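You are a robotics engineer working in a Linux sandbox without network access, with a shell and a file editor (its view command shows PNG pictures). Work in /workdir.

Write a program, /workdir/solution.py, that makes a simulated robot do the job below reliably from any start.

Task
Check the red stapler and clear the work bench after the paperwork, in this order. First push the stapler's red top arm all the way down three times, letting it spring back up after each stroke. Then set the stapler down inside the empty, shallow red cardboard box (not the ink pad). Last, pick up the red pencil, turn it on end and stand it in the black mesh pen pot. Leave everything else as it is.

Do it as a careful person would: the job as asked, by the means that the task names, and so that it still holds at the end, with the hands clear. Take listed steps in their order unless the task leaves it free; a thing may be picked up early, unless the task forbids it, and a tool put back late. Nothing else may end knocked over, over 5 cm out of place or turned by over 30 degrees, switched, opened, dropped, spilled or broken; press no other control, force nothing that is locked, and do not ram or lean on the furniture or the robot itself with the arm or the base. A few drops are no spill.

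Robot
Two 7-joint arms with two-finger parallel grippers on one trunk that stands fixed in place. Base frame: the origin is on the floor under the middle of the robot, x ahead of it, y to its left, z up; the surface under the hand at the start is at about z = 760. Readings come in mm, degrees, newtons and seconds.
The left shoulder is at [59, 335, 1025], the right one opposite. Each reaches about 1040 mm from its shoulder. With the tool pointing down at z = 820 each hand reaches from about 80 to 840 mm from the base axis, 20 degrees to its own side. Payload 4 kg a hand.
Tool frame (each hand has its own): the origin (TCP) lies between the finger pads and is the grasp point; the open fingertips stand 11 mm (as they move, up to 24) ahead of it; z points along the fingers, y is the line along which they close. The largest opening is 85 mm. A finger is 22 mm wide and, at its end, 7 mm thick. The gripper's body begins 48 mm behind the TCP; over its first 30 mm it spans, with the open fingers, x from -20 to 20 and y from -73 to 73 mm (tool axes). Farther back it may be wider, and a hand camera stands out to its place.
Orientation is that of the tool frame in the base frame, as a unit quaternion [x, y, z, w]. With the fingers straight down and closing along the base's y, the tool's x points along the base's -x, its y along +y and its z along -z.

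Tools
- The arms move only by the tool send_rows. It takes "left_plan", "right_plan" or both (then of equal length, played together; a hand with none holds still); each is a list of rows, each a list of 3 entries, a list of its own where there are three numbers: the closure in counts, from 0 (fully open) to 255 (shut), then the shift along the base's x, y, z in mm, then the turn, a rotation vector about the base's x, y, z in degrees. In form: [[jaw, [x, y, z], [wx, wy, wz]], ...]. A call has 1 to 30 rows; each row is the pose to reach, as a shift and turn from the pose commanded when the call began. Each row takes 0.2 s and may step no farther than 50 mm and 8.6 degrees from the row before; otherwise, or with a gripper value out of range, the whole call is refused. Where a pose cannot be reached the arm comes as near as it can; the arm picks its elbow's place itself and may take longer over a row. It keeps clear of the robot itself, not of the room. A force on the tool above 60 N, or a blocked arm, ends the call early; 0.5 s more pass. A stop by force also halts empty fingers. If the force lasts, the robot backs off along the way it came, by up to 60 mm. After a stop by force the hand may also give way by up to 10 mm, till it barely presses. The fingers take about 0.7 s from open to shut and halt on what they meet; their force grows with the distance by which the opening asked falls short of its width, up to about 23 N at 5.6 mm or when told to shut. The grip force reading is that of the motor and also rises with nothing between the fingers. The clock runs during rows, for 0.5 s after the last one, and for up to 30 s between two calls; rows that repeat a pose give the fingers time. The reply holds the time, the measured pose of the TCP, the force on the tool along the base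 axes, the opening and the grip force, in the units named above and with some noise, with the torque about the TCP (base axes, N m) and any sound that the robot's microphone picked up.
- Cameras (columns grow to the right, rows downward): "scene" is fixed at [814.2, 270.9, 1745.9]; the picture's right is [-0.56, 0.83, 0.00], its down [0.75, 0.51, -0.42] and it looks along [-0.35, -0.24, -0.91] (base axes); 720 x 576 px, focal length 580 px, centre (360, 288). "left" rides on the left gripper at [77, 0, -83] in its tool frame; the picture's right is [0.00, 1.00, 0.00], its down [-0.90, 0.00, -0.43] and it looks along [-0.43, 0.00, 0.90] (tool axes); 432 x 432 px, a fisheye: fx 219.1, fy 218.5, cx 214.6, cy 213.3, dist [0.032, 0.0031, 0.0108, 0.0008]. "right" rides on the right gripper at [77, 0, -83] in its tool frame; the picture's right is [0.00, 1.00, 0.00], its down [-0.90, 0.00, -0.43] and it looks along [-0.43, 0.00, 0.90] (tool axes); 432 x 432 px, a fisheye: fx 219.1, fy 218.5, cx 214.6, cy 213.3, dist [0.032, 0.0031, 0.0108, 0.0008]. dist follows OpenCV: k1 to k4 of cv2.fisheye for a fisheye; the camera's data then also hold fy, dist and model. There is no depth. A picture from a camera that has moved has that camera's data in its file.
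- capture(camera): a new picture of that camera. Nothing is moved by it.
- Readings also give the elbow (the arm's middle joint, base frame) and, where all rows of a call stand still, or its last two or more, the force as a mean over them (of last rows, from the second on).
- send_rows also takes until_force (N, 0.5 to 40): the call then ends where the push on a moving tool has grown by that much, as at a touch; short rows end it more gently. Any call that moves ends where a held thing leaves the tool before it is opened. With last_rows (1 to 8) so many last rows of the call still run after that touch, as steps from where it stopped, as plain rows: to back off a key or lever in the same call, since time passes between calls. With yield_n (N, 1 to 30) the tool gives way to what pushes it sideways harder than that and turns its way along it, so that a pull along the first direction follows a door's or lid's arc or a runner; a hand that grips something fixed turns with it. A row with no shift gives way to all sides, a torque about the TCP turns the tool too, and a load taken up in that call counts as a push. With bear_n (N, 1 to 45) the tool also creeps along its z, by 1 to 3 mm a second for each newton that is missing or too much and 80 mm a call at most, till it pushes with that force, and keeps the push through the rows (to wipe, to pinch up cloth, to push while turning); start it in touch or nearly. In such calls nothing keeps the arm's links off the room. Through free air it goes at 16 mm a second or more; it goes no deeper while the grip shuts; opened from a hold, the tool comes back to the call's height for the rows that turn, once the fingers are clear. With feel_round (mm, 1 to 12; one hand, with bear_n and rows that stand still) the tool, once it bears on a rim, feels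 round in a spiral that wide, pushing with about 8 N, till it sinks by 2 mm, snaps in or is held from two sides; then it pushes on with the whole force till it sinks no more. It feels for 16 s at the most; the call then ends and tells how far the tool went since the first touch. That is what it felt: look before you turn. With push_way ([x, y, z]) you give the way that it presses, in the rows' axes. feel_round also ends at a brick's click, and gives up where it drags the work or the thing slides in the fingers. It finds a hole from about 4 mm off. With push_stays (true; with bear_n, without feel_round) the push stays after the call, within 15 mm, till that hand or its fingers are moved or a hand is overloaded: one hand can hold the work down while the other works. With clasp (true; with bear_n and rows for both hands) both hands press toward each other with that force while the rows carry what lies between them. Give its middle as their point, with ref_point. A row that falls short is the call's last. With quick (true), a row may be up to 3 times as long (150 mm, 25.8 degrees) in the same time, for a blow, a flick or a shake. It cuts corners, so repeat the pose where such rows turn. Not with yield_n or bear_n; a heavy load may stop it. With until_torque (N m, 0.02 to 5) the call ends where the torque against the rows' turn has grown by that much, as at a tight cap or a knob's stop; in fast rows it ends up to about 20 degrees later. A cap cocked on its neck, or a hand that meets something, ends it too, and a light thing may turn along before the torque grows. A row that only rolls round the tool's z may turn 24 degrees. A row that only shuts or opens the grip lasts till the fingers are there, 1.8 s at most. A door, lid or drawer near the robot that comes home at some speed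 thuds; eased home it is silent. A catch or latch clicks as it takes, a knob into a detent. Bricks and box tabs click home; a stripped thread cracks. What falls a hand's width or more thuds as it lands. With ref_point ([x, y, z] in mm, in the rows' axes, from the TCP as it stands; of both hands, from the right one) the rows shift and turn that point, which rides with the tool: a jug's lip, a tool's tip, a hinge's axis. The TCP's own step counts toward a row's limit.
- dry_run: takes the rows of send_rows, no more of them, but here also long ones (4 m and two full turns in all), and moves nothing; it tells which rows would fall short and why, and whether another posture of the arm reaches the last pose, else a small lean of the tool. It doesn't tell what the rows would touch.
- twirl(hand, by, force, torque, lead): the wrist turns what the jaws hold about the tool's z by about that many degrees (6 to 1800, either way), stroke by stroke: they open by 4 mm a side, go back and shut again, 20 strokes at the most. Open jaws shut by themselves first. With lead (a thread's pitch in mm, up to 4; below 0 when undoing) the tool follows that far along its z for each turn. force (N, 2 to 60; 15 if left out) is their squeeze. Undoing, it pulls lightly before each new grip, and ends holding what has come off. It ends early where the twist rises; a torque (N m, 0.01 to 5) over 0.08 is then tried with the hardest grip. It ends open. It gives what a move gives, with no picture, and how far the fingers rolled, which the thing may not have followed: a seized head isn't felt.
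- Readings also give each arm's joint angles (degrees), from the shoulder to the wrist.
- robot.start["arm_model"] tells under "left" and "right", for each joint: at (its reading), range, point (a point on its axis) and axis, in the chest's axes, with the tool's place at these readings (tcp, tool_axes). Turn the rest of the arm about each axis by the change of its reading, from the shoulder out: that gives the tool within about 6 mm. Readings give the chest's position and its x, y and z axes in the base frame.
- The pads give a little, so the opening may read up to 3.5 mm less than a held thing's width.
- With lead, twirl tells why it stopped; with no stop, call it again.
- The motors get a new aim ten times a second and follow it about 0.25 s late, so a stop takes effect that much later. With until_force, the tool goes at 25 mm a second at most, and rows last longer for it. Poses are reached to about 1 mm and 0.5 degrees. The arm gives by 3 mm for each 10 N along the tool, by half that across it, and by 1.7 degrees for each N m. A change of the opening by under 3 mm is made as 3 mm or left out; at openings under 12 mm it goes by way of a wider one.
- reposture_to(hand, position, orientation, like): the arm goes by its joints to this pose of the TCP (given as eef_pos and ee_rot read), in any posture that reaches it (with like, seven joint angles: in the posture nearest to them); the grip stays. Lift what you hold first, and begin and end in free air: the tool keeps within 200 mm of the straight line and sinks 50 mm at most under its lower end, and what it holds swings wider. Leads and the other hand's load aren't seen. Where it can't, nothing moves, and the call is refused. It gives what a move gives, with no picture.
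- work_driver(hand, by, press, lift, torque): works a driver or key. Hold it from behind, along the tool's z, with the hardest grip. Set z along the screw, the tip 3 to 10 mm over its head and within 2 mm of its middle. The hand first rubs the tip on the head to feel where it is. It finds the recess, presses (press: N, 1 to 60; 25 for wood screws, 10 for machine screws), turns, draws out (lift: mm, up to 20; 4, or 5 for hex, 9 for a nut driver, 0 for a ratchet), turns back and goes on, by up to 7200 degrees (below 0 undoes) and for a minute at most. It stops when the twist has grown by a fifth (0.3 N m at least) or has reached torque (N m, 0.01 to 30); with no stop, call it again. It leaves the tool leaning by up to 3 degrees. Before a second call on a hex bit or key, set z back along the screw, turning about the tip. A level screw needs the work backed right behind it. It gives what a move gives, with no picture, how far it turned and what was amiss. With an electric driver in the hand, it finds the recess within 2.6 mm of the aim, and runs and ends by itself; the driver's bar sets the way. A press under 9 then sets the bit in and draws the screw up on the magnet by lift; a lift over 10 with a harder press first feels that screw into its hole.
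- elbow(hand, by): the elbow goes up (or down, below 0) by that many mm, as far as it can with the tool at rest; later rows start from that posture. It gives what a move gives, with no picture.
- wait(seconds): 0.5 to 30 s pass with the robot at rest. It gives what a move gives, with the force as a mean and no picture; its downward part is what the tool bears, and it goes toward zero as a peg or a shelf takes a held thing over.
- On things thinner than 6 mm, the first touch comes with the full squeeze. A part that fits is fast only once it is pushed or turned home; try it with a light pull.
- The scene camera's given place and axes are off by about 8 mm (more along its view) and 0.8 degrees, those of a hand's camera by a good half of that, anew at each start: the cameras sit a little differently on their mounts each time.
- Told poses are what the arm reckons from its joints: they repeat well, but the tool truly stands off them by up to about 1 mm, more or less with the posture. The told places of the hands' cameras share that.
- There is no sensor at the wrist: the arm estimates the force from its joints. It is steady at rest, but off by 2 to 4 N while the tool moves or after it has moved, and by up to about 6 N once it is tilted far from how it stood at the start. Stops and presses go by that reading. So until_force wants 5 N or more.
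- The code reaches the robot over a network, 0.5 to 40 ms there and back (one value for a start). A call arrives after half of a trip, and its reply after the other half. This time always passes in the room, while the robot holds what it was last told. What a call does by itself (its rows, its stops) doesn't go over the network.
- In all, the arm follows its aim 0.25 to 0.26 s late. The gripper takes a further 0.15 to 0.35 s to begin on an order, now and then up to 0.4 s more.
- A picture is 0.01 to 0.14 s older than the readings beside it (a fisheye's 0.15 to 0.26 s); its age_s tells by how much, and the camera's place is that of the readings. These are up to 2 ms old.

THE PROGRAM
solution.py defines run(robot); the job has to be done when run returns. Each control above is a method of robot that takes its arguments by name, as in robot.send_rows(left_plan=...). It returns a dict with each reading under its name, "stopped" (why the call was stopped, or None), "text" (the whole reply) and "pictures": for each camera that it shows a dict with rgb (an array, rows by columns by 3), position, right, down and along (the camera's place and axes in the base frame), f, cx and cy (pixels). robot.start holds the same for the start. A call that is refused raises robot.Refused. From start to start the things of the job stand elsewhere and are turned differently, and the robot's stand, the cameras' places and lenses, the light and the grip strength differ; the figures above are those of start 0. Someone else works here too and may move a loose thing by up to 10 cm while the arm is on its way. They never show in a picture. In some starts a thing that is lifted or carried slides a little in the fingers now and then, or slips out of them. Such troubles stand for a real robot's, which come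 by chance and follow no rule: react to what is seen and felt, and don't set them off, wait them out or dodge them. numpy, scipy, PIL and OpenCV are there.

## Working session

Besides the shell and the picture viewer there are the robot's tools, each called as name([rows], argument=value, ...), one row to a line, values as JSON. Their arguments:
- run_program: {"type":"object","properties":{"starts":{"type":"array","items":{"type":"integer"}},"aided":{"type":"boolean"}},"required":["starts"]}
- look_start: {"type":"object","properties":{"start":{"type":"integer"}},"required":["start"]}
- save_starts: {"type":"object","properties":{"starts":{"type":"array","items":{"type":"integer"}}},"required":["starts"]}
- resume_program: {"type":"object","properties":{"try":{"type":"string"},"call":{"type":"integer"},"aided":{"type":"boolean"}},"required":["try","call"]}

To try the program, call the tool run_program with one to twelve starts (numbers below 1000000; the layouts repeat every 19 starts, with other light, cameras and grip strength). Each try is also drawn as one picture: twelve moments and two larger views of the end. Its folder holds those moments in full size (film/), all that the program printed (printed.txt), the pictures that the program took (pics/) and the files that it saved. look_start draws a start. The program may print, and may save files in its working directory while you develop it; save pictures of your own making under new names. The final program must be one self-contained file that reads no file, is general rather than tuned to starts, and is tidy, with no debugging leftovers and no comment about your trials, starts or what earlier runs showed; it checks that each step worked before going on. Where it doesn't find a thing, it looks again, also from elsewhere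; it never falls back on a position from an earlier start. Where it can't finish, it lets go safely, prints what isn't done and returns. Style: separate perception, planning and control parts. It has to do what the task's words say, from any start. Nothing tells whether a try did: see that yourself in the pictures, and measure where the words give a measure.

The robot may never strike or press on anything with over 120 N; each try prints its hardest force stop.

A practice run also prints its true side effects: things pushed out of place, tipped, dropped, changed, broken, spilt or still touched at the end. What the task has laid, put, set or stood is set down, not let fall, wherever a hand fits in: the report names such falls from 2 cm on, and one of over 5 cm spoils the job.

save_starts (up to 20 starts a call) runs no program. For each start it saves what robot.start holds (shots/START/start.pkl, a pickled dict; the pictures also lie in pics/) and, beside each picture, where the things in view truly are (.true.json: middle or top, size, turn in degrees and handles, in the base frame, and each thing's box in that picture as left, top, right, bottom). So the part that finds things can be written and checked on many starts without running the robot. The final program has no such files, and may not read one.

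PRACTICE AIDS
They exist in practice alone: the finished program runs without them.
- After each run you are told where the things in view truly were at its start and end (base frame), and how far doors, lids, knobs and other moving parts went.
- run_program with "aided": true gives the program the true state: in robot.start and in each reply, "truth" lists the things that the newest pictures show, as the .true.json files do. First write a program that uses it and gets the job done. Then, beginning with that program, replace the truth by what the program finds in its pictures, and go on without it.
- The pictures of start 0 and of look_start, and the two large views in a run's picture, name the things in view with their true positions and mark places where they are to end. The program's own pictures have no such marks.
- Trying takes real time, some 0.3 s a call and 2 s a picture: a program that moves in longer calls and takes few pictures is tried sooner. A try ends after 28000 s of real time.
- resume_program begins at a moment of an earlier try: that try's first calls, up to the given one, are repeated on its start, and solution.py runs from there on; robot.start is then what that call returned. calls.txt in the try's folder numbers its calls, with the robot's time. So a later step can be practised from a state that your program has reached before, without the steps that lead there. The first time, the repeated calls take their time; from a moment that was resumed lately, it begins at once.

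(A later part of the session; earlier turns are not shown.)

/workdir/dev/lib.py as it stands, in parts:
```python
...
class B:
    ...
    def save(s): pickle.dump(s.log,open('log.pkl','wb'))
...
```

```bash
cd /workdir && cat parts/e_job.py
```

```text
# ======================================================================================
# The job
# ======================================================================================

class Job:
    """Each step starts with the hands parked and raises a Setback where a check fails."""

    TRIES = 15
    STROKES = 3
    LEAST_STROKE, MOST_STROKE = 11.0, 22.0

    def __init__(self, robot):
        self.arms = Arms(robot)
        self.eyes = Eyes(robot, self.arms)
        self.planner = Planner(robot.start, self.arms, self.eyes.things)
        self.strokes = 0
        self.pencil_taken = False

    def run(self):
        steps = [("calibrate the cameras", self.calibrate_cameras),
                 ("press the stapler three times", self.press_stapler),
                 ("set the stapler in the box", self.box_stapler),
                 ("stand the pencil in the pot", self.pot_pencil)]
        while steps and self.attempt(*steps[0]):
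            steps.pop(0)
        undone = [name for name, _ in steps]
        if not self.attempt("clear the hands", self.clear_hands):
            undone.append("clear the hands")
        print("Not done: " + "; ".join(undone) + "." if undone else "The job is done.")

    def attempt(self, name, step):
        for setbacks in range(self.TRIES):
            self.planner.vary(setbacks)
            try:
                self.clear_hands()
                step()
                return True
            except Setback as setback:
                print(f"Trying to {name}: {setback}.")
        return False

    # ---- Moving out of the way

    def clear_hands(self):
        """Put back what is held and park both hands."""
        for hand in sorted(HANDS, key=lambda hand: (self.arms.holds(hand), -self.arms.height(hand))):
            if self.arms.holds(hand):
                self.arms.retrace(hand)
                self.arms.feel_down(hand, BENCH_Z + 15)
                self.let_go(hand)
            self.park(hand)

    def let_go(self, hand):
        self.arms.set_jaws(hand, self.arms.opening(hand) + 22)

    def park(self, hand):
        goal = park_pose(hand)
        if self.arms.height(hand) < TRAVEL_Z - 15:
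            self.arms.shift(hand, (TRAVEL_Z - self.arms.height(hand)) * UP)
        if self.arms.jaws[hand] < Arms.WIDEST:
            self.arms.set_jaws(hand, Arms.WIDEST)
        if max(pose_gap(self.arms.pose(hand), goal)) > 5:
            plan = self.planner.reach(hand, goal)
            if plan:
                self.arms.drive(hand, plan.move)
            else:
                self.arms.shift(hand, np.clip(goal - self.arms.pose(hand), -110, 110)[:3] * (1, 0, 1), rest=2)
        twisted = np.abs(self.arms.joints(hand) - PARK_JOINTS).max() > np.radians(25)
        if twisted or max(pose_gap(self.arms.pose(hand), goal)) > 10:
            self.arms.swing(hand, goal, PARK_JOINTS)

    # ---- Looking

    def look_around(self, hand):
        views = []
        for lookout in lookouts(hand):
            plan = self.planner.reach(hand, lookout)
            if plan:
                self.arms.drive(hand, plan.move)
                views.append(self.eyes.view(hand))
        self.park(hand)
        return views

    def calibrate_cameras(self):
        known = []
        for hand in HANDS:
            views = self.look_around(hand)
            require(len(views) > 1, f"the {hand} hand cannot get to its lookouts")
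            require(self.eyes.calibrate(hand, views), f"the {hand} camera sees too few marks on the bench")
            known += views
        self.eyes.calibrate("scene", [self.eyes.view("scene")], known)

    def locate(self, *needed):
        """Find the things anew; for those that are needed the hands look round too. Gives the overview."""
        overview = self.eyes.view("scene")
        missing = [kind for kind in self.eyes.scan([overview], THINGS) if kind in needed]
        if missing:
            missing = self.eyes.scan([view for hand in HANDS for view in self.look_around(hand)], missing)
        require(not missing, "cannot find the " + " and the ".join(kind.NAME for kind in missing))
        return overview

    def approach(self, kind, plan_for, hands=HANDS):
        """Bring a hand over a thing, till a plan made from a close look starts where the hand is."""
        trouble = f"the {kind.NAME} is out of reach"
        plan = require(plan_for(hands), trouble)
        for _ in range(4):
            self.arms.drive(plan.hand, plan.look)
            require(self.eyes.find_near(kind, self.eyes.view(plan.hand)), f"the {kind.NAME} is not under the hand")
            plan = require(plan_for([plan.hand]), trouble)
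            if max(pose_gap(self.arms.pose(plan.hand), plan.look[-1])) < 14:
                return plan
        raise Setback(f"the {kind.NAME} does not stay in one place")

    def confirm(self, kind, hand, distance):
        require(self.eyes.unmoved(kind, self.eyes.view(hand), distance), f"the {kind.NAME} is not where it was")

    # ---- Pressing the stapler

    def press_stapler(self):
        self.locate(Stapler, Pot)
        plan = self.approach(Stapler, self.planner.press)
        self.arms.set_jaws(plan.hand, 0)
        self.touch_stapler(plan)
        while self.strokes < self.STROKES:
            self.confirm(Stapler, plan.hand, 7)
            require(self.arms.push_home(plan.hand, self.LEAST_STROKE, self.MOST_STROKE),
                    "the push was no full stroke of the stapler's arm")
            self.strokes += 1
            self.touch_stapler(plan)

    def touch_stapler(self, plan):
        """Feel that the arm stands at its full height."""
        top = plan.touch[-1][2]
        self.arms.drive(plan.hand, plan.ready)
        touched = self.arms.feel_down(plan.hand, top - 14, force=5.0)
        require(touched and abs(self.arms.height(plan.hand) - top) < 6, "the stapler's arm is not under the fingers")

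    # ---- Boxing the stapler

    def box_stapler(self):
        overview = self.locate(Stapler, Box, Pot)
        overview.hide(self.eyes.things[Stapler].place(Stapler.BODY))
        spots = bare_spots(overview, relay_spots(self.eyes.things), 180, 100)
        relay = self.planner.relay(spots, self.box_floor())
        if relay:
            hand, spot = relay
            self.move_stapler([hand], spot, lambda view: spot)
            self.clear_hands()
            self.locate(Stapler, Box)
        hand = self.move_stapler(HANDS, self.box_floor(), self.box_floor)
        if not self.shows_stapler_boxed(self.eyes.view(hand)):
            self.park(hand)
            require(self.shows_stapler_boxed(self.eyes.view("scene")), "the stapler is not seen wholly in the box")

    def shows_stapler_boxed(self, view):
        stapler = self.eyes.follow(Stapler, view)
        view.hide(self.eyes.things[Stapler].place(Stapler.BODY))
        box = self.eyes.follow(Box, view)
        return stapler and box and Box.contains(box, stapler)

    def box_floor(self, view=None):
        """Where the stapler is to stand, by the view if one is given."""
        if view:
            require(self.eyes.follow(Box, view) or self.eyes.find_near(Box, view, least=0.35),
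                    "the box is not under the hand")
        return Frame.level([*self.eyes.things[Box].position[:2], BENCH_Z + Box.FLOOR], self.eyes.things[Box].yaw)

    def move_stapler(self, hands, goal, goal_in):
        """Set the stapler on a goal, which goal_in finds again in a view. Gives the hand, which
        ends over the stapler."""
        hand, held = self.pick_stapler(hands, goal)
        for _ in range(7):
            plan = require(self.planner.carry_stapler(hand, held, goal), "there is no way for the stapler")
            aimed = max(pose_gap(self.arms.pose(hand), plan.carry[-1])) < 10
            arrived = self.arms.carry(hand, plan.carry)
            touched = aimed and arrived and self.arms.feel_down(hand, plan.place[-1][2] - 18)
            view, held = self.view_held_stapler(hand, held)
            if arrived:
                goal = goal_in(view)
            stapler = self.arms.frame(hand).carrying(held)
            if touched and abs(stapler.position[2] - goal.position[2]) < 9 and stapler.near(goal, 6, 5):
                self.let_go(hand)
                self.arms.shift(hand, 115 * UP, rest=2)
                self.eyes.things[Stapler] = Frame.level([*stapler.position[:2], goal.position[2]], stapler.yaw)
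                return hand
        raise Setback("the stapler does not come to stand on its goal")

    def pick_stapler(self, hands, goal):
        """Gives the hand and the stapler's frame in it."""
        plan = self.approach(Stapler, lambda hands: self.planner.move_stapler(hands, goal), hands)
        hand, grip = plan.hand, plan.grip[-1]
        self.arms.set_jaws(hand, STAPLER_JAWS)
        self.arms.drive(hand, plan.ready)
        require(not self.arms.feel_down(hand, grip[2], force=8.0), "the fingers met something beside the stapler")
        self.confirm(Stapler, hand, 7)
        self.arms.set_jaws(hand, 0)
        require(32 < self.arms.opening(hand) < 42, "the fingers do not have the stapler's width between them")
        self.arms.shift(hand, STAPLER_LIFT * UP, rest=2)
        return hand, self.view_held_stapler(hand, Frame.of_pose(grip).holding(self.eyes.things[Stapler]))[1]

    def view_held_stapler(self, hand, held):
        """A view with the stapler masked out, and the stapler's frame in the hand."""
        require(self.arms.opening(hand) > 32, "the stapler slipped out")
        view, tool = self.eyes.view(hand), self.arms.frame(hand)
        stapler = Stapler.fit_held(view, tool.carrying(held))
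        require(stapler.score > Stapler.SURE, "the stapler does not sit right in the fingers")
        require(stapler.local(tool.position)[2] < 45, "the stapler has slid down in the fingers")
        self.arms.accept_grip(hand)
        view.hide(stapler.place(Stapler.BODY))
        return view, tool.holding(stapler)

    # ---- Potting the pencil

    def pot_pencil(self):
        self.locate(Pot)
        view, pot = self.look_into_pot()
        if self.pencil_taken and Pencil.standing_in(view, pot) > Pencil.SURE:
            return
        gap = wrap(Pot.pens_bearing(view, pot) + 90, 180)    # of the two, the one away from the robot
        self.bring_pencil_within_reach(gap)
        plan = self.pick_pencil(lambda hands: self.planner.move_pencil(hands, gap))
        hand = plan.hand
        held = Frame.of_pose(plan.grip[-1]).holding(self.eyes.things[Pencil]).moved((0, 0, 0, 90, 0, 0))
        plan = require(self.planner.carry_pencil(hand, held, gap), "there is no way for the pencil")
        self.arms.drive(hand, plan.carry, step=25, turn=6)
        watch = self.planner.watch_pot(other_hand(hand))
        if watch:
            self.arms.drive(watch.hand, watch.look)
        camera = watch.hand if watch else hand
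        for turn in (0, 0, 35, -35, 180):
            held = self.aim_pencil(hand, held, gap + turn, camera)
            if self.lower_pencil(hand, held, camera):
                break
        else:
            raise Setback("the pencil does not get down to the pot's floor")

        self.let_go(hand)
        self.arms.shift(hand, -90 * self.arms.frame(hand).axes[:, 2], rest=2)
        self.clear_hands()
        require(Pencil.standing_in(*self.look_into_pot()) > Pencil.SURE, "the pencil is not seen in the pot")

    def look_into_pot(self):
        """A view from straight above, and the pot in it."""
        plan = require(self.planner.view_pot(), "the pen pot is out of reach")
        self.arms.drive(plan.hand, plan.look)
        view = self.eyes.view(plan.hand)
        self.park(plan.hand)
        return view, self.find_pot(view)

    def find_pot(self, view):
        return require(self.eyes.follow(Pot, view) or self.eyes.find_near(Pot, view, least=0.6),
                       "the pen pot is not in view")

    def bring_pencil_within_reach(self, gap):
        spots = bare_spots(self.locate(Pencil), relay_spots(self.eyes.things), 220, 80)
        direct = self.planner.move_pencil(HANDS, gap)
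        if direct and direct.cost < 6 or not self.planner.fetch_pencil(HANDS, spots):
            return
        plan = self.pick_pencil(lambda hands: self.planner.fetch_pencil(hands, spots))
        self.arms.drive(plan.hand, plan.carry, step=25, turn=6)
        self.arms.feel_down(plan.hand, plan.place[-1][2])
        self.let_go(plan.hand)
        self.clear_hands()
        self.locate(Pencil)

    def pick_pencil(self, plan_for):
        """Gives the plan by which it was picked."""
        plan = self.approach(Pencil, plan_for)
        hand, grip = plan.hand, plan.grip[-1]
        self.arms.set_jaws(hand, PENCIL_JAWS)
        self.arms.drive(hand, plan.ready)
        touched = self.arms.feel_down(hand, grip[2] - 12, force=5.0)
        require(touched and abs(self.arms.height(hand) - grip[2]) < 5, "the fingers do not get down beside the pencil")
        self.arms.shift(hand, 1.5 * UP)
        self.confirm(Pencil, hand, 10)
        self.arms.set_jaws(hand, 0)
        require(3 < self.arms.opening(hand) < 11, "the fingers do not have the pencil's width between them")
        self.pencil_taken = True
        self.arms.shift(hand, PENCIL_LIFT * UP)
        require(self.arms.holds(hand), "the pencil slipped out")
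        return plan

    def aim_pencil(self, hand, held, gap, camera):
        """Bring its foot over the gap in the pot. Gives its frame in the hand."""
        require(self.arms.holds(hand), "the pencil slipped out")
        view, tool = self.eyes.view(camera), self.arms.frame(hand)
        self.find_pot(view)
        if camera != hand:
            seen = Pencil.fit(view, tool.carrying(held), reach=20.0)
            held = tool.holding(seen) if seen.score > Pencil.SURE else held
        plan = require(self.planner.insert_pencil(hand, held, gap), "the pen pot is out of reach")
        self.arms.drive(hand, plan.carry, step=20, turn=5)
        return held

    def lower_pencil(self, hand, held, camera):
        """Gives whether its foot came to stand on the pot's floor; if not, it is raised again."""
        def foot():
            return self.arms.frame(hand).place(pencil_foot(held)[0]) - Pot.FLOOR * UP

        top = self.arms.height(hand)
        floor = top - (foot()[2] - BENCH_Z)
        for height in (60, -25):
            touched = self.arms.feel_down(hand, floor + height, force=5.0)
            require(self.arms.holds(hand), "the pencil slipped out")
            pot = self.find_pot(self.eyes.view(camera))
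            inside = np.hypot(*(foot() - pot.position)[:2]) < Pot.RADIUS - 4
            if inside and touched and self.arms.height(hand) < floor + 18:
                return True
            if touched or not inside:
                break
        self.arms.shift(hand, (top - self.arms.height(hand)) * UP, rest=2)
        return False


def run(robot):
    Job(robot).run()
```

```bash
cd /workdir && cat runs/014_start41/notes.txt | sed -n 60,135p; ls runs/014_start41 runs/014_start41/pics | head -80
```

```text
#39 65.5 l 3g [666.1  43.5 842.7] F[ 0.7 -0.4  2. ] op 0.0 q[ 20  62 -16  43  14  76 112] stopped in row 3 (left hand): the force on the tool changed by as much as was asked; the c  [touch_stapler]
#40 pic 10 left press_stapler/confirm
     unmoved True stapler 0.98 at [632.3  15.5 757.8] yaw 37 ERR [ 0.5  0.2 -2.2 -0.2] was [630.4  15.5 760. ]
#41 66.7 l 3 [667.6  44.  838.8] F[-3.4  2.8 14.5] op 0.0 q[ 20  62 -16  44  14  76 112]   [press_stapler]
#42 67.8 l 3 [667.9  44.  836.9] F[-2.8  4.  17.5] op 0.0 q[ 20  62 -16  44  14  75 112]   [press_stapler]
#43 68.9 l 3 [668.8  44.1 835.1] F[-3.1  4.6 19.8] op 0.0 q[ 20  62 -16  44  14  75 112]   [press_stapler]
#44 70.0 l 3 [669.1  44.5 833.4] F[-2.1  3.8 21.7] op 0.0 q[ 20  62 -16  44  14  74 112]   [press_stapler]
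#45 71.1 l 3 [669.4  44.6 831.4] F[-2.8  4.  23.5] op 0.0 q[ 20  62 -16  44  14  74 112]   [press_stapler]
#46 72.2 l 3 [670.1  44.7 829.2] F[-3.2  5.1 26.6] op 0.0 q[ 20  62 -16  45  14  74 112]   [press_stapler]
#47 73.4 l 3 [670.6  44.8 827.5] F[-3.7  5.9 29.1] op 0.0 q[ 20  63 -16  45  14  74 112]  thud [press_stapler]
#48 74.5 l 3 [670.8  44.6 827.4] F[-6.   6.7 34.2] op 0.0 q[ 20  63 -16  44  14  74 112]   [press_stapler]
#49 75.8 l 4 [666.2  43.7 852.4] F[ 0.7 -1.4  0.3] op 0.0 q[ 20  61 -16  43  14  78 112]   [press_stapler]
#50 76.9 l 3 [665.9  42.4 863.5] F[ 0.6 -0.8  1.1] op 0.0 q[ 20  60 -16  42  14  78 111]   [touch_stapler]
#51 78.7 l 3g [666.1  42.  842.9] F[ 0.3 -1.3  3.4] op 0.0 q[ 20  62 -16  44  15  76 111] stopped in row 3 (left hand): the force on the tool changed by as much as was asked; the c  [touch_stapler]
#52 pic 11 left press_stapler/confirm
     unmoved True stapler 0.98 at [633.   14.4 757.8] yaw 36 ERR [ 0.3  0.3 -2.2  0.3] was [630.4  15.5 760. ]
#53 79.8 l 3 [667.4  42.8 839. ] F[-2.4  1.2 16.1] op 0.0 q[ 20  62 -16  44  15  75 111]   [press_stapler]
#54 81.0 l 3 [667.9  42.6 837.1] F[-3.1  1.5 17.9] op 0.0 q[ 20  62 -16  44  15  75 111]   [press_stapler]
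#55 82.1 l 3 [668.4  42.8 835.6] F[-2.2  1.9 20. ] op 0.0 q[ 20  62 -16  45  15  74 111]   [press_stapler]
#56 83.2 l 3 [668.9  43.2 833.5] F[-3.2  2.1 22.4] op 0.0 q[ 20  62 -16  45  15  74 111]   [press_stapler]
#57 84.3 l 3 [669.4  43.3 831.6] F[-2.8  3.3 25.1] op 0.0 q[ 20  62 -16  45  15  74 111]   [press_stapler]
#58 85.4 l 3 [669.8  43.6 829.4] F[-4.1  3.4 27.8] op 0.0 q[ 20  62 -16  45  15  74 111]   [press_stapler]
#59 86.5 l 3 [670.3  43.6 827.5] F[-4.5  3.8 30.7] op 0.0 q[ 20  62 -16  45  15  73 111]  thud [press_stapler]
#60 87.7 l 3 [670.5  43.4 827.4] F[-5.4  3.7 35.5] op 0.0 q[ 20  62 -16  45  15  73 111]   [press_stapler]
#61 89.0 l 4 [665.7  42.  852.8] F[ 0.1 -1.1  1. ] op 0.0 q[ 20  61 -16  43  15  77 111]   [press_stapler]
#62 90.1 l 3 [666.7  43.  862.7] F[ 0.1 -1.2  2.1] op 0.0 q[ 20  61 -16  42  14  79 111]   [touch_stapler]
#63 91.9 l 3g [666.1  43.  842.8] F[ 0.1 -0.6  2.9] op 0.0 q[ 20  62 -16  43  15  76 111] stopped in row 3 (left hand): the force on the tool changed by as much as was asked; the c  [touch_stapler]
#64 94.0 l 8 [666.9  43.1 948.9] F[ 0.9 -0.8  1. ] op 0.0 q[ 21  59 -17  29  14  93 113]   [park]
#65 95.8 l 2 [666.8  42.8 949.7] F[ 0.4 -1.   1.2] op 85.1 q[ 22  59 -17  29  14  93 113]   [park]
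     plan reach left 1.5
#66 99.4 l 15 [ 399.6  400.7 1059.8] F[ 1.3 -1.6  0.2] op 85.1 q[-17   6  -6  98   1  76 101]   [park]
#67 pic 12 scene box_stapler/locate
     keep  stapler 0.95 at [634.2  12.9 760. ] yaw 36 ERR [ 0.1 -0.2  0.   0.3]
     keep  red card box 0.92 at [578.5 242.5 760.3] yaw 85 ERR [-1.5  0.4  0.   0.3]
     keep  pen pot 0.95 at [868.9 149.8 760. ] yaw 0 ERR [ 0.2 -1.1  0.   0. ]
     keep  pencil 0.94 at [ 592.1 -259.9  764. ] yaw -47 ERR [-0.6  1.3  0.  -0. ]
     plan move_stapler left 0.6
#68 104.5 l 16 [634.3  12.3 900.2] F[ 1.3 -1.6  2.1] op 85.1 q[ 23  57 -19  43  16  82 108]   [approach]
#69 pic 13 left box_stapler/move_stapler/pick_stapler/approach
     keep  stapler 0.95 at [633.5  12.3 760. ] yaw 36 ERR [-0.8 -0.3  0.   0.1]
     plan move_stapler left 0.3
#70 106.0 l 2 [634.2  12.3 900.2] F[ 1.4 -1.6  2.1] op 61.9 q[ 23  57 -19  43  16  82 108]   [pick_stapler]
#71 107.3 l 4 [633.5  12.  852.5] F[ 0.6 -1.9  1.4] op 61.9 q[ 22  59 -19  49  17  74 107]   [pick_stapler]
#72 110.5 l 5g [633.8  12.  784.7] F[ 0.8 -1.   1.1] op 61.9 q[ 22  63 -18  53  18  66 106]   [pick_stapler]
#73 pic 14 left box_stapler/move_stapler/pick_stapler/confirm
     unmoved True stapler 0.75 at [633.7  12.8 758. ] yaw 36 ERR [-0.4  0.1 -2.  -0.3] was [633.5  12.3 760. ]
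#74 112.6 l 2 [633.7  12.4 785.3] F[ 1.4 -1.3  1.1] op 38.0 q[ 22  63 -18  53  18  66 106]   [pick_stapler]
#75 114.1 l 5 [633.7  12.3 823.4] F[ 0.8 -1.3 -1.9] op 38.0 q[ 22  60 -19  51  17  70 107]   [pick_stapler]
#76 pic 15 left box_stapler/move_stapler/pick_stapler/view_held_stapler
     held stapler 0.76 at [633.9  12.9 796.5] yaw 36 ERR [-0.2 -0.  -1.5 -0.4] moved [ 0.4  0.5 -1.9] pitch 0.3
     plan carry_stapler left 0.2
#77 115.3 l 2 [629.8  28.2 825.4] F[ 0.  -1.2 -1.6] op 38.0 q[ 21  59 -18  54  17  69 105]   [move_stapler]
#78 116.2 l 2 [623.2  58.1 824.1] F[ 1.2 -1.  -1.6] op 38.0 q[ 18  56 -17  61  16  65  99]   [move_stapler]
#79 117.3 l 2 [615.3  88.7 825.3] F[ 0.7 -0.5 -0.5] op 38.0 q[ 16  53 -16  67  14  62  95]   [move_stapler]
#80 118.3 l 2 [607.9 120.2 824.5] F[ 1.3 -1.7  0.1] op 34.8 q[ 13  51 -15  72  13  59  92]   [move_stapler]
#81 pic 16 left box_stapler/move_stapler/view_held_stapler
     held stapler 0.96 at [608.5 123.8 794.3] yaw 59 ERR [3.  2.4 2.3 0.2] tilt 2 moved [ 3.1  0.9 -3.3] pitch 5.9
     plan carry_stapler left 0.1
#82 119.4 l 2 [606.1 137.  829.5] F[ 2.1 -1.2 -1.5] op 35.9 q[  7  50 -18  72   9  60  94]   [move_stapler]
#83 120.3 l 2 [598.4 168.4 827.3] F[ 0.6 -0.8 -0.8] op 35.9 q[  5  48 -17  77   8  57  91]   [move_stapler]
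#84 121.2 l 2 [591.5 196.9 829. ] F[ 0.3 -1.  -1.1] op 35.9 q[  2  46 -16  81   6  54  89]   [move_stapler]
#85 122.2 l 2 [583.6 227.7 828.6] F[ 0.  -1.  -2.6] op 35.9 q[  0  44 -13  85   4  52  87]   [move_stapler]
#86 123.1 l 2 [579.1 241.3 827.4] F[ 0.3 -1.1 -2.2] op 35.9 q[ -1  43 -12  87   3  50  86]   [move_stapler]
#87 123.8 l 1 [580.8 242.9 829.1] F[ 1.6 -1.3 -2. ] op 35.9 q[ -2  43 -12  87   3  50  86]   [move_stapler]
#88 pic 17 left box_stapler/move_stapler/view_held_stapler
     held stapler 0.78 at [580.  244.  802.2] yaw 85 ERR [2.  0.2 4.2 0.5] tilt 7 moved [ 0.8 -0.4  3.5] pitch -0.1
     keep  red card box 0.96 at [579.3 244.5 757.3] yaw 85 ERR [ 0.6 -0.2  0.   0.2]
     plan carry_stapler left 0.0
#89 124.8 l 2 [579.8 242.8 825.1] F[ 0.7 -1.3 -0.7] op 35.9 q[ -1  44 -12  87   3  50  85]   [move_stapler]
#90 125.7 l 2 [579.9 244.1 824.3] F[ 0.8 -1.3 -0.8] op 35.9 q[ -2  43 -12  87   3  50  86]   [move_stapler]
#91 127.6 l 4g [579.7 243.2 802.6] F[ 0.6 -1.8 -0.1] op 35.9 q[ -1  45 -12  88   4  46  85] stopped in row 3 (left hand): the force on the tool changed by as much as was asked; the c  [move_stapler]
#92 pic 18 left box_stapler/move_stapler/view_held_stapler
     held stapler 0.93 at [579.1 244.9 776.9] yaw 85 ERR [ 2.9  0.2  5.9 -0.1] tilt 6 moved [ 0.5 -0.1  1.3] pitch 0.3
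     keep  red card box 0.96 at [577.9 243.8 757. ] yaw 85 ERR [-0.3  1.1  0.   0.2]
     plan carry_stapler left 0.0
#93 128.6 l 2 [579.6 243.8 824.1] F[ 1.2 -2.3 -0.6] op 35.9 q[ -2  44 -13  86   3  51  86]   [move_stapler]
runs/014_start41:
calls.txt
film
film.png
log.pkl
notes.txt
pics
printed.txt
solution.py

runs/014_start41/pics:
000_left.json
000_left.png
000_right.json
000_right.png
000_scene.json
000_scene.png
005_left.json
005_left.png
008_left.json
008_left.png
010_left.json
010_left.png
017_right.json
017_right.png
019_right.json
019_right.png
022_right.json
022_right.png
027_scene.json
027_scene.png
028_scene.json
028_scene.png
030_left.json
030_left.png
035_left.json
035_left.png
050_left.json
050_left.png
064_left.json
064_left.png
083_scene.json
083_scene.png
085_left.json
085_left.png
090_left.json
090_left.png
094_left.json
094_left.png
099_left.json
099_left.png
107_left.json
107_left.png
112_left.json
112_left.png
117_left.json
117_left.png
123_left.json
123_left.png
129_left.json
129_left.png
134_left.json
134_left.png
172_scene.json
172_scene.png
174_left.json
174_left.png
179_left.json
179_left.png
182_left.json
182_left.png
189_scene.json
189_scene.png
191_left.json
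191_left.png
196_left.json
196_left.png
199_left.json
199_left.png
210_left.json
```

```bash
cd /workdir && python -c "
from PIL import Image
ims=[Image.open(f'runs/014_start41/pics/{n}_left.png').resize((648,648),Image.LANCZOS) for n in ('099','107','112')]
o=Image.new('RGB',(648*3,648))
for i,m in enumerate(ims): o.paste(m,(648*i,0))
o.save('/tmp/o.png')
"; cat parts/d_ctrl.py
```

```text
# ======================================================================================
# Control
# ======================================================================================

class Setback(Exception):
    """Something did not go as meant."""


def require(result, trouble):
    if not result:
        raise Setback(trouble)
    return result


class Arms:
    """Drives the hands and keeps the newest readings."""

    WIDEST = 85.0

    def __init__(self, robot):
        self.robot = robot
        self.reply = robot.start
        self.jaws = {hand: self.WIDEST for hand in HANDS}
        self.yaws = {hand: 0.0 for hand in HANDS}
        self.grips = dict(self.jaws)
        self.trails = {hand: [] for hand in HANDS}

    def frame(self, hand):
        return Frame(np.array(self.reply[hand + "_eef_pos"], float),
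                     Rotation.from_quat(self.reply[hand + "_ee_rot"]).as_matrix())

    def pose(self, hand):
        """The yaw counts on through whole turns."""
        frame = self.frame(hand)
        self.yaws[hand] += wrap(bearing(frame.axes[:, 1]) + 90 - self.yaws[hand])
        return pose_of(frame.position, self.yaws[hand], tilt_for(frame.axes[2]))

    def height(self, hand):
        return self.reply[hand + "_eef_pos"][2]

    def joints(self, hand):
        return np.radians(self.reply[hand + "_joint angles"])

    def opening(self, hand):
        return self.reply[hand + "_opening"]

    def upward_force(self, hand):
        return self.reply[hand + "_wrist_force"][2]

    def holds(self, hand):
        return self.jaws[hand] == 0 and self.opening(hand) > 3

    def keeps_grip(self, hand):
        return abs(self.opening(hand) - self.grips[hand]) < 1.2

    def accept_grip(self, hand):
        """From here on the fingers should stay as they stand now."""
        self.grips[hand] = self.opening(hand)

    def send(self, hand, shifts, turns, **options):
        """Gives whether the move ended at a touch that was asked for."""
        closure = round(255 * (1 - self.jaws[hand] / self.WIDEST))
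        rows = [[closure, shift.tolist(), turn.tolist()] for shift, turn in zip(shifts, turns)]
        try:
            self.reply = self.robot.send_rows(**{hand + "_plan": rows}, **options)
        except self.robot.Refused as refusal:
            raise Setback(f"a move was refused: {refusal}") from refusal
        stopped = self.reply["stopped"]
        if stopped and "as was asked" not in stopped:
            self.reply = self.robot.wait(seconds=0.5)
            raise Setback(stopped)
        return bool(stopped)

    def calls(self, hand, route, step, turn, rows):
        """A route cut into calls of so many rows at most. It ends at rest."""
        poses = [self.pose(hand)]
        for goal in route:
            if np.abs(goal - poses[-1]).max() > 0.1:
                poses += list(np.linspace(poses[-1], goal, 1 + row_count(goal - poses[-1], step, turn))[1:])
        poses = np.array(poses[1:] + 2 * poses[-1:])
        return np.array_split(poses, int(np.ceil(len(poses) / rows)))

    def play(self, hand, poses):
        frame = self.frame(hand)
        turns = Rotation.from_matrix(tool_axes(poses[:, 3], poses[:, 4]) @ frame.axes.T)
        self.trails[hand].append(self.pose(hand))
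        self.send(hand, poses[:, :3] - frame.position, turns.as_rotvec(degrees=True))
        self.trails[hand] += list(poses[:-1])
        require(np.abs(self.pose(hand) - poses[-1]).max() < 10, f"the {hand} arm fell short")

    def drive(self, hand, route, step=40.0, turn=8.0):
        for poses in self.calls(hand, route, step, turn, 20):
            self.play(hand, poses)

    def carry(self, hand, route):
        """Drive in short calls, so that a thing which sinks in the fingers is not dragged far.
        Gives whether the fingers kept their grip to the end."""
        for poses in self.calls(hand, route, 16.0, 7.0, 2):
            if not self.keeps_grip(hand):
                break
            self.play(hand, poses)
        return self.keeps_grip(hand)

    def shift(self, hand, by, rest=0, **options):
        """Move the commanded pose by a vector, whatever the tool bears on."""
        count = int(max(1, np.ceil(np.linalg.norm(by) / 15)))
        shifts = np.outer(np.minimum(np.arange(1, count + rest + 1) / count, 1), by)
        return self.send(hand, shifts, np.zeros_like(shifts), **options)

    def feel_down(self, hand, lowest, force=6.0):
        """Sink slowly to a height. Gives whether the tool touched something on the way."""
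        return self.shift(hand, (lowest - self.height(hand)) * UP, until_force=force)

    def set_jaws(self, hand, opening):
        self.jaws[hand] = min(opening, self.WIDEST)
        self.trails[hand] = []
        self.shift(hand, np.zeros(3), rest=1)
        self.accept_grip(hand)

    def push_home(self, hand, least_travel, most_travel, most_force=50.0):
        """Push down step by step till the tool sinks no more, then let go. Gives whether it met
        a stop within that range of travel."""
        top, asked, step, stopped = self.height(hand), 0.0, 14.0, False
        while not stopped and asked < 80 and top - self.height(hand) < most_travel:
            before = self.height(hand)
            self.shift(hand, -step * UP, rest=2)
            asked, step = asked + step, 4.0
            at_rest = before - self.height(hand) < 0.6 and top - self.height(hand) > least_travel
            stopped = at_rest or self.upward_force(hand) > most_force
        travel = top - self.height(hand)
        self.shift(hand, (asked + 10) * UP)
        return stopped and least_travel < travel < most_travel

    def retrace(self, hand):
        """Go back along the poses driven since the jaws were set last, while they keep their grip."""
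        self.carry(hand, self.trails[hand][::-1])

    def swing(self, hand, pose, joints):
        """Go to a pose by the joints, ending in the posture nearest to those given."""
        orientation = Rotation.from_matrix(tool_axes(pose[3], pose[4])).as_quat()
        try:
            self.reply = self.robot.reposture_to(hand=hand, position=pose[:3].tolist(),
                                                 orientation=orientation.tolist(), like=np.degrees(joints).tolist())
        except self.robot.Refused as refusal:
            raise Setback(f"a change of posture was refused: {refusal}") from refusal
        require(not self.reply["stopped"], self.reply["stopped"])
```

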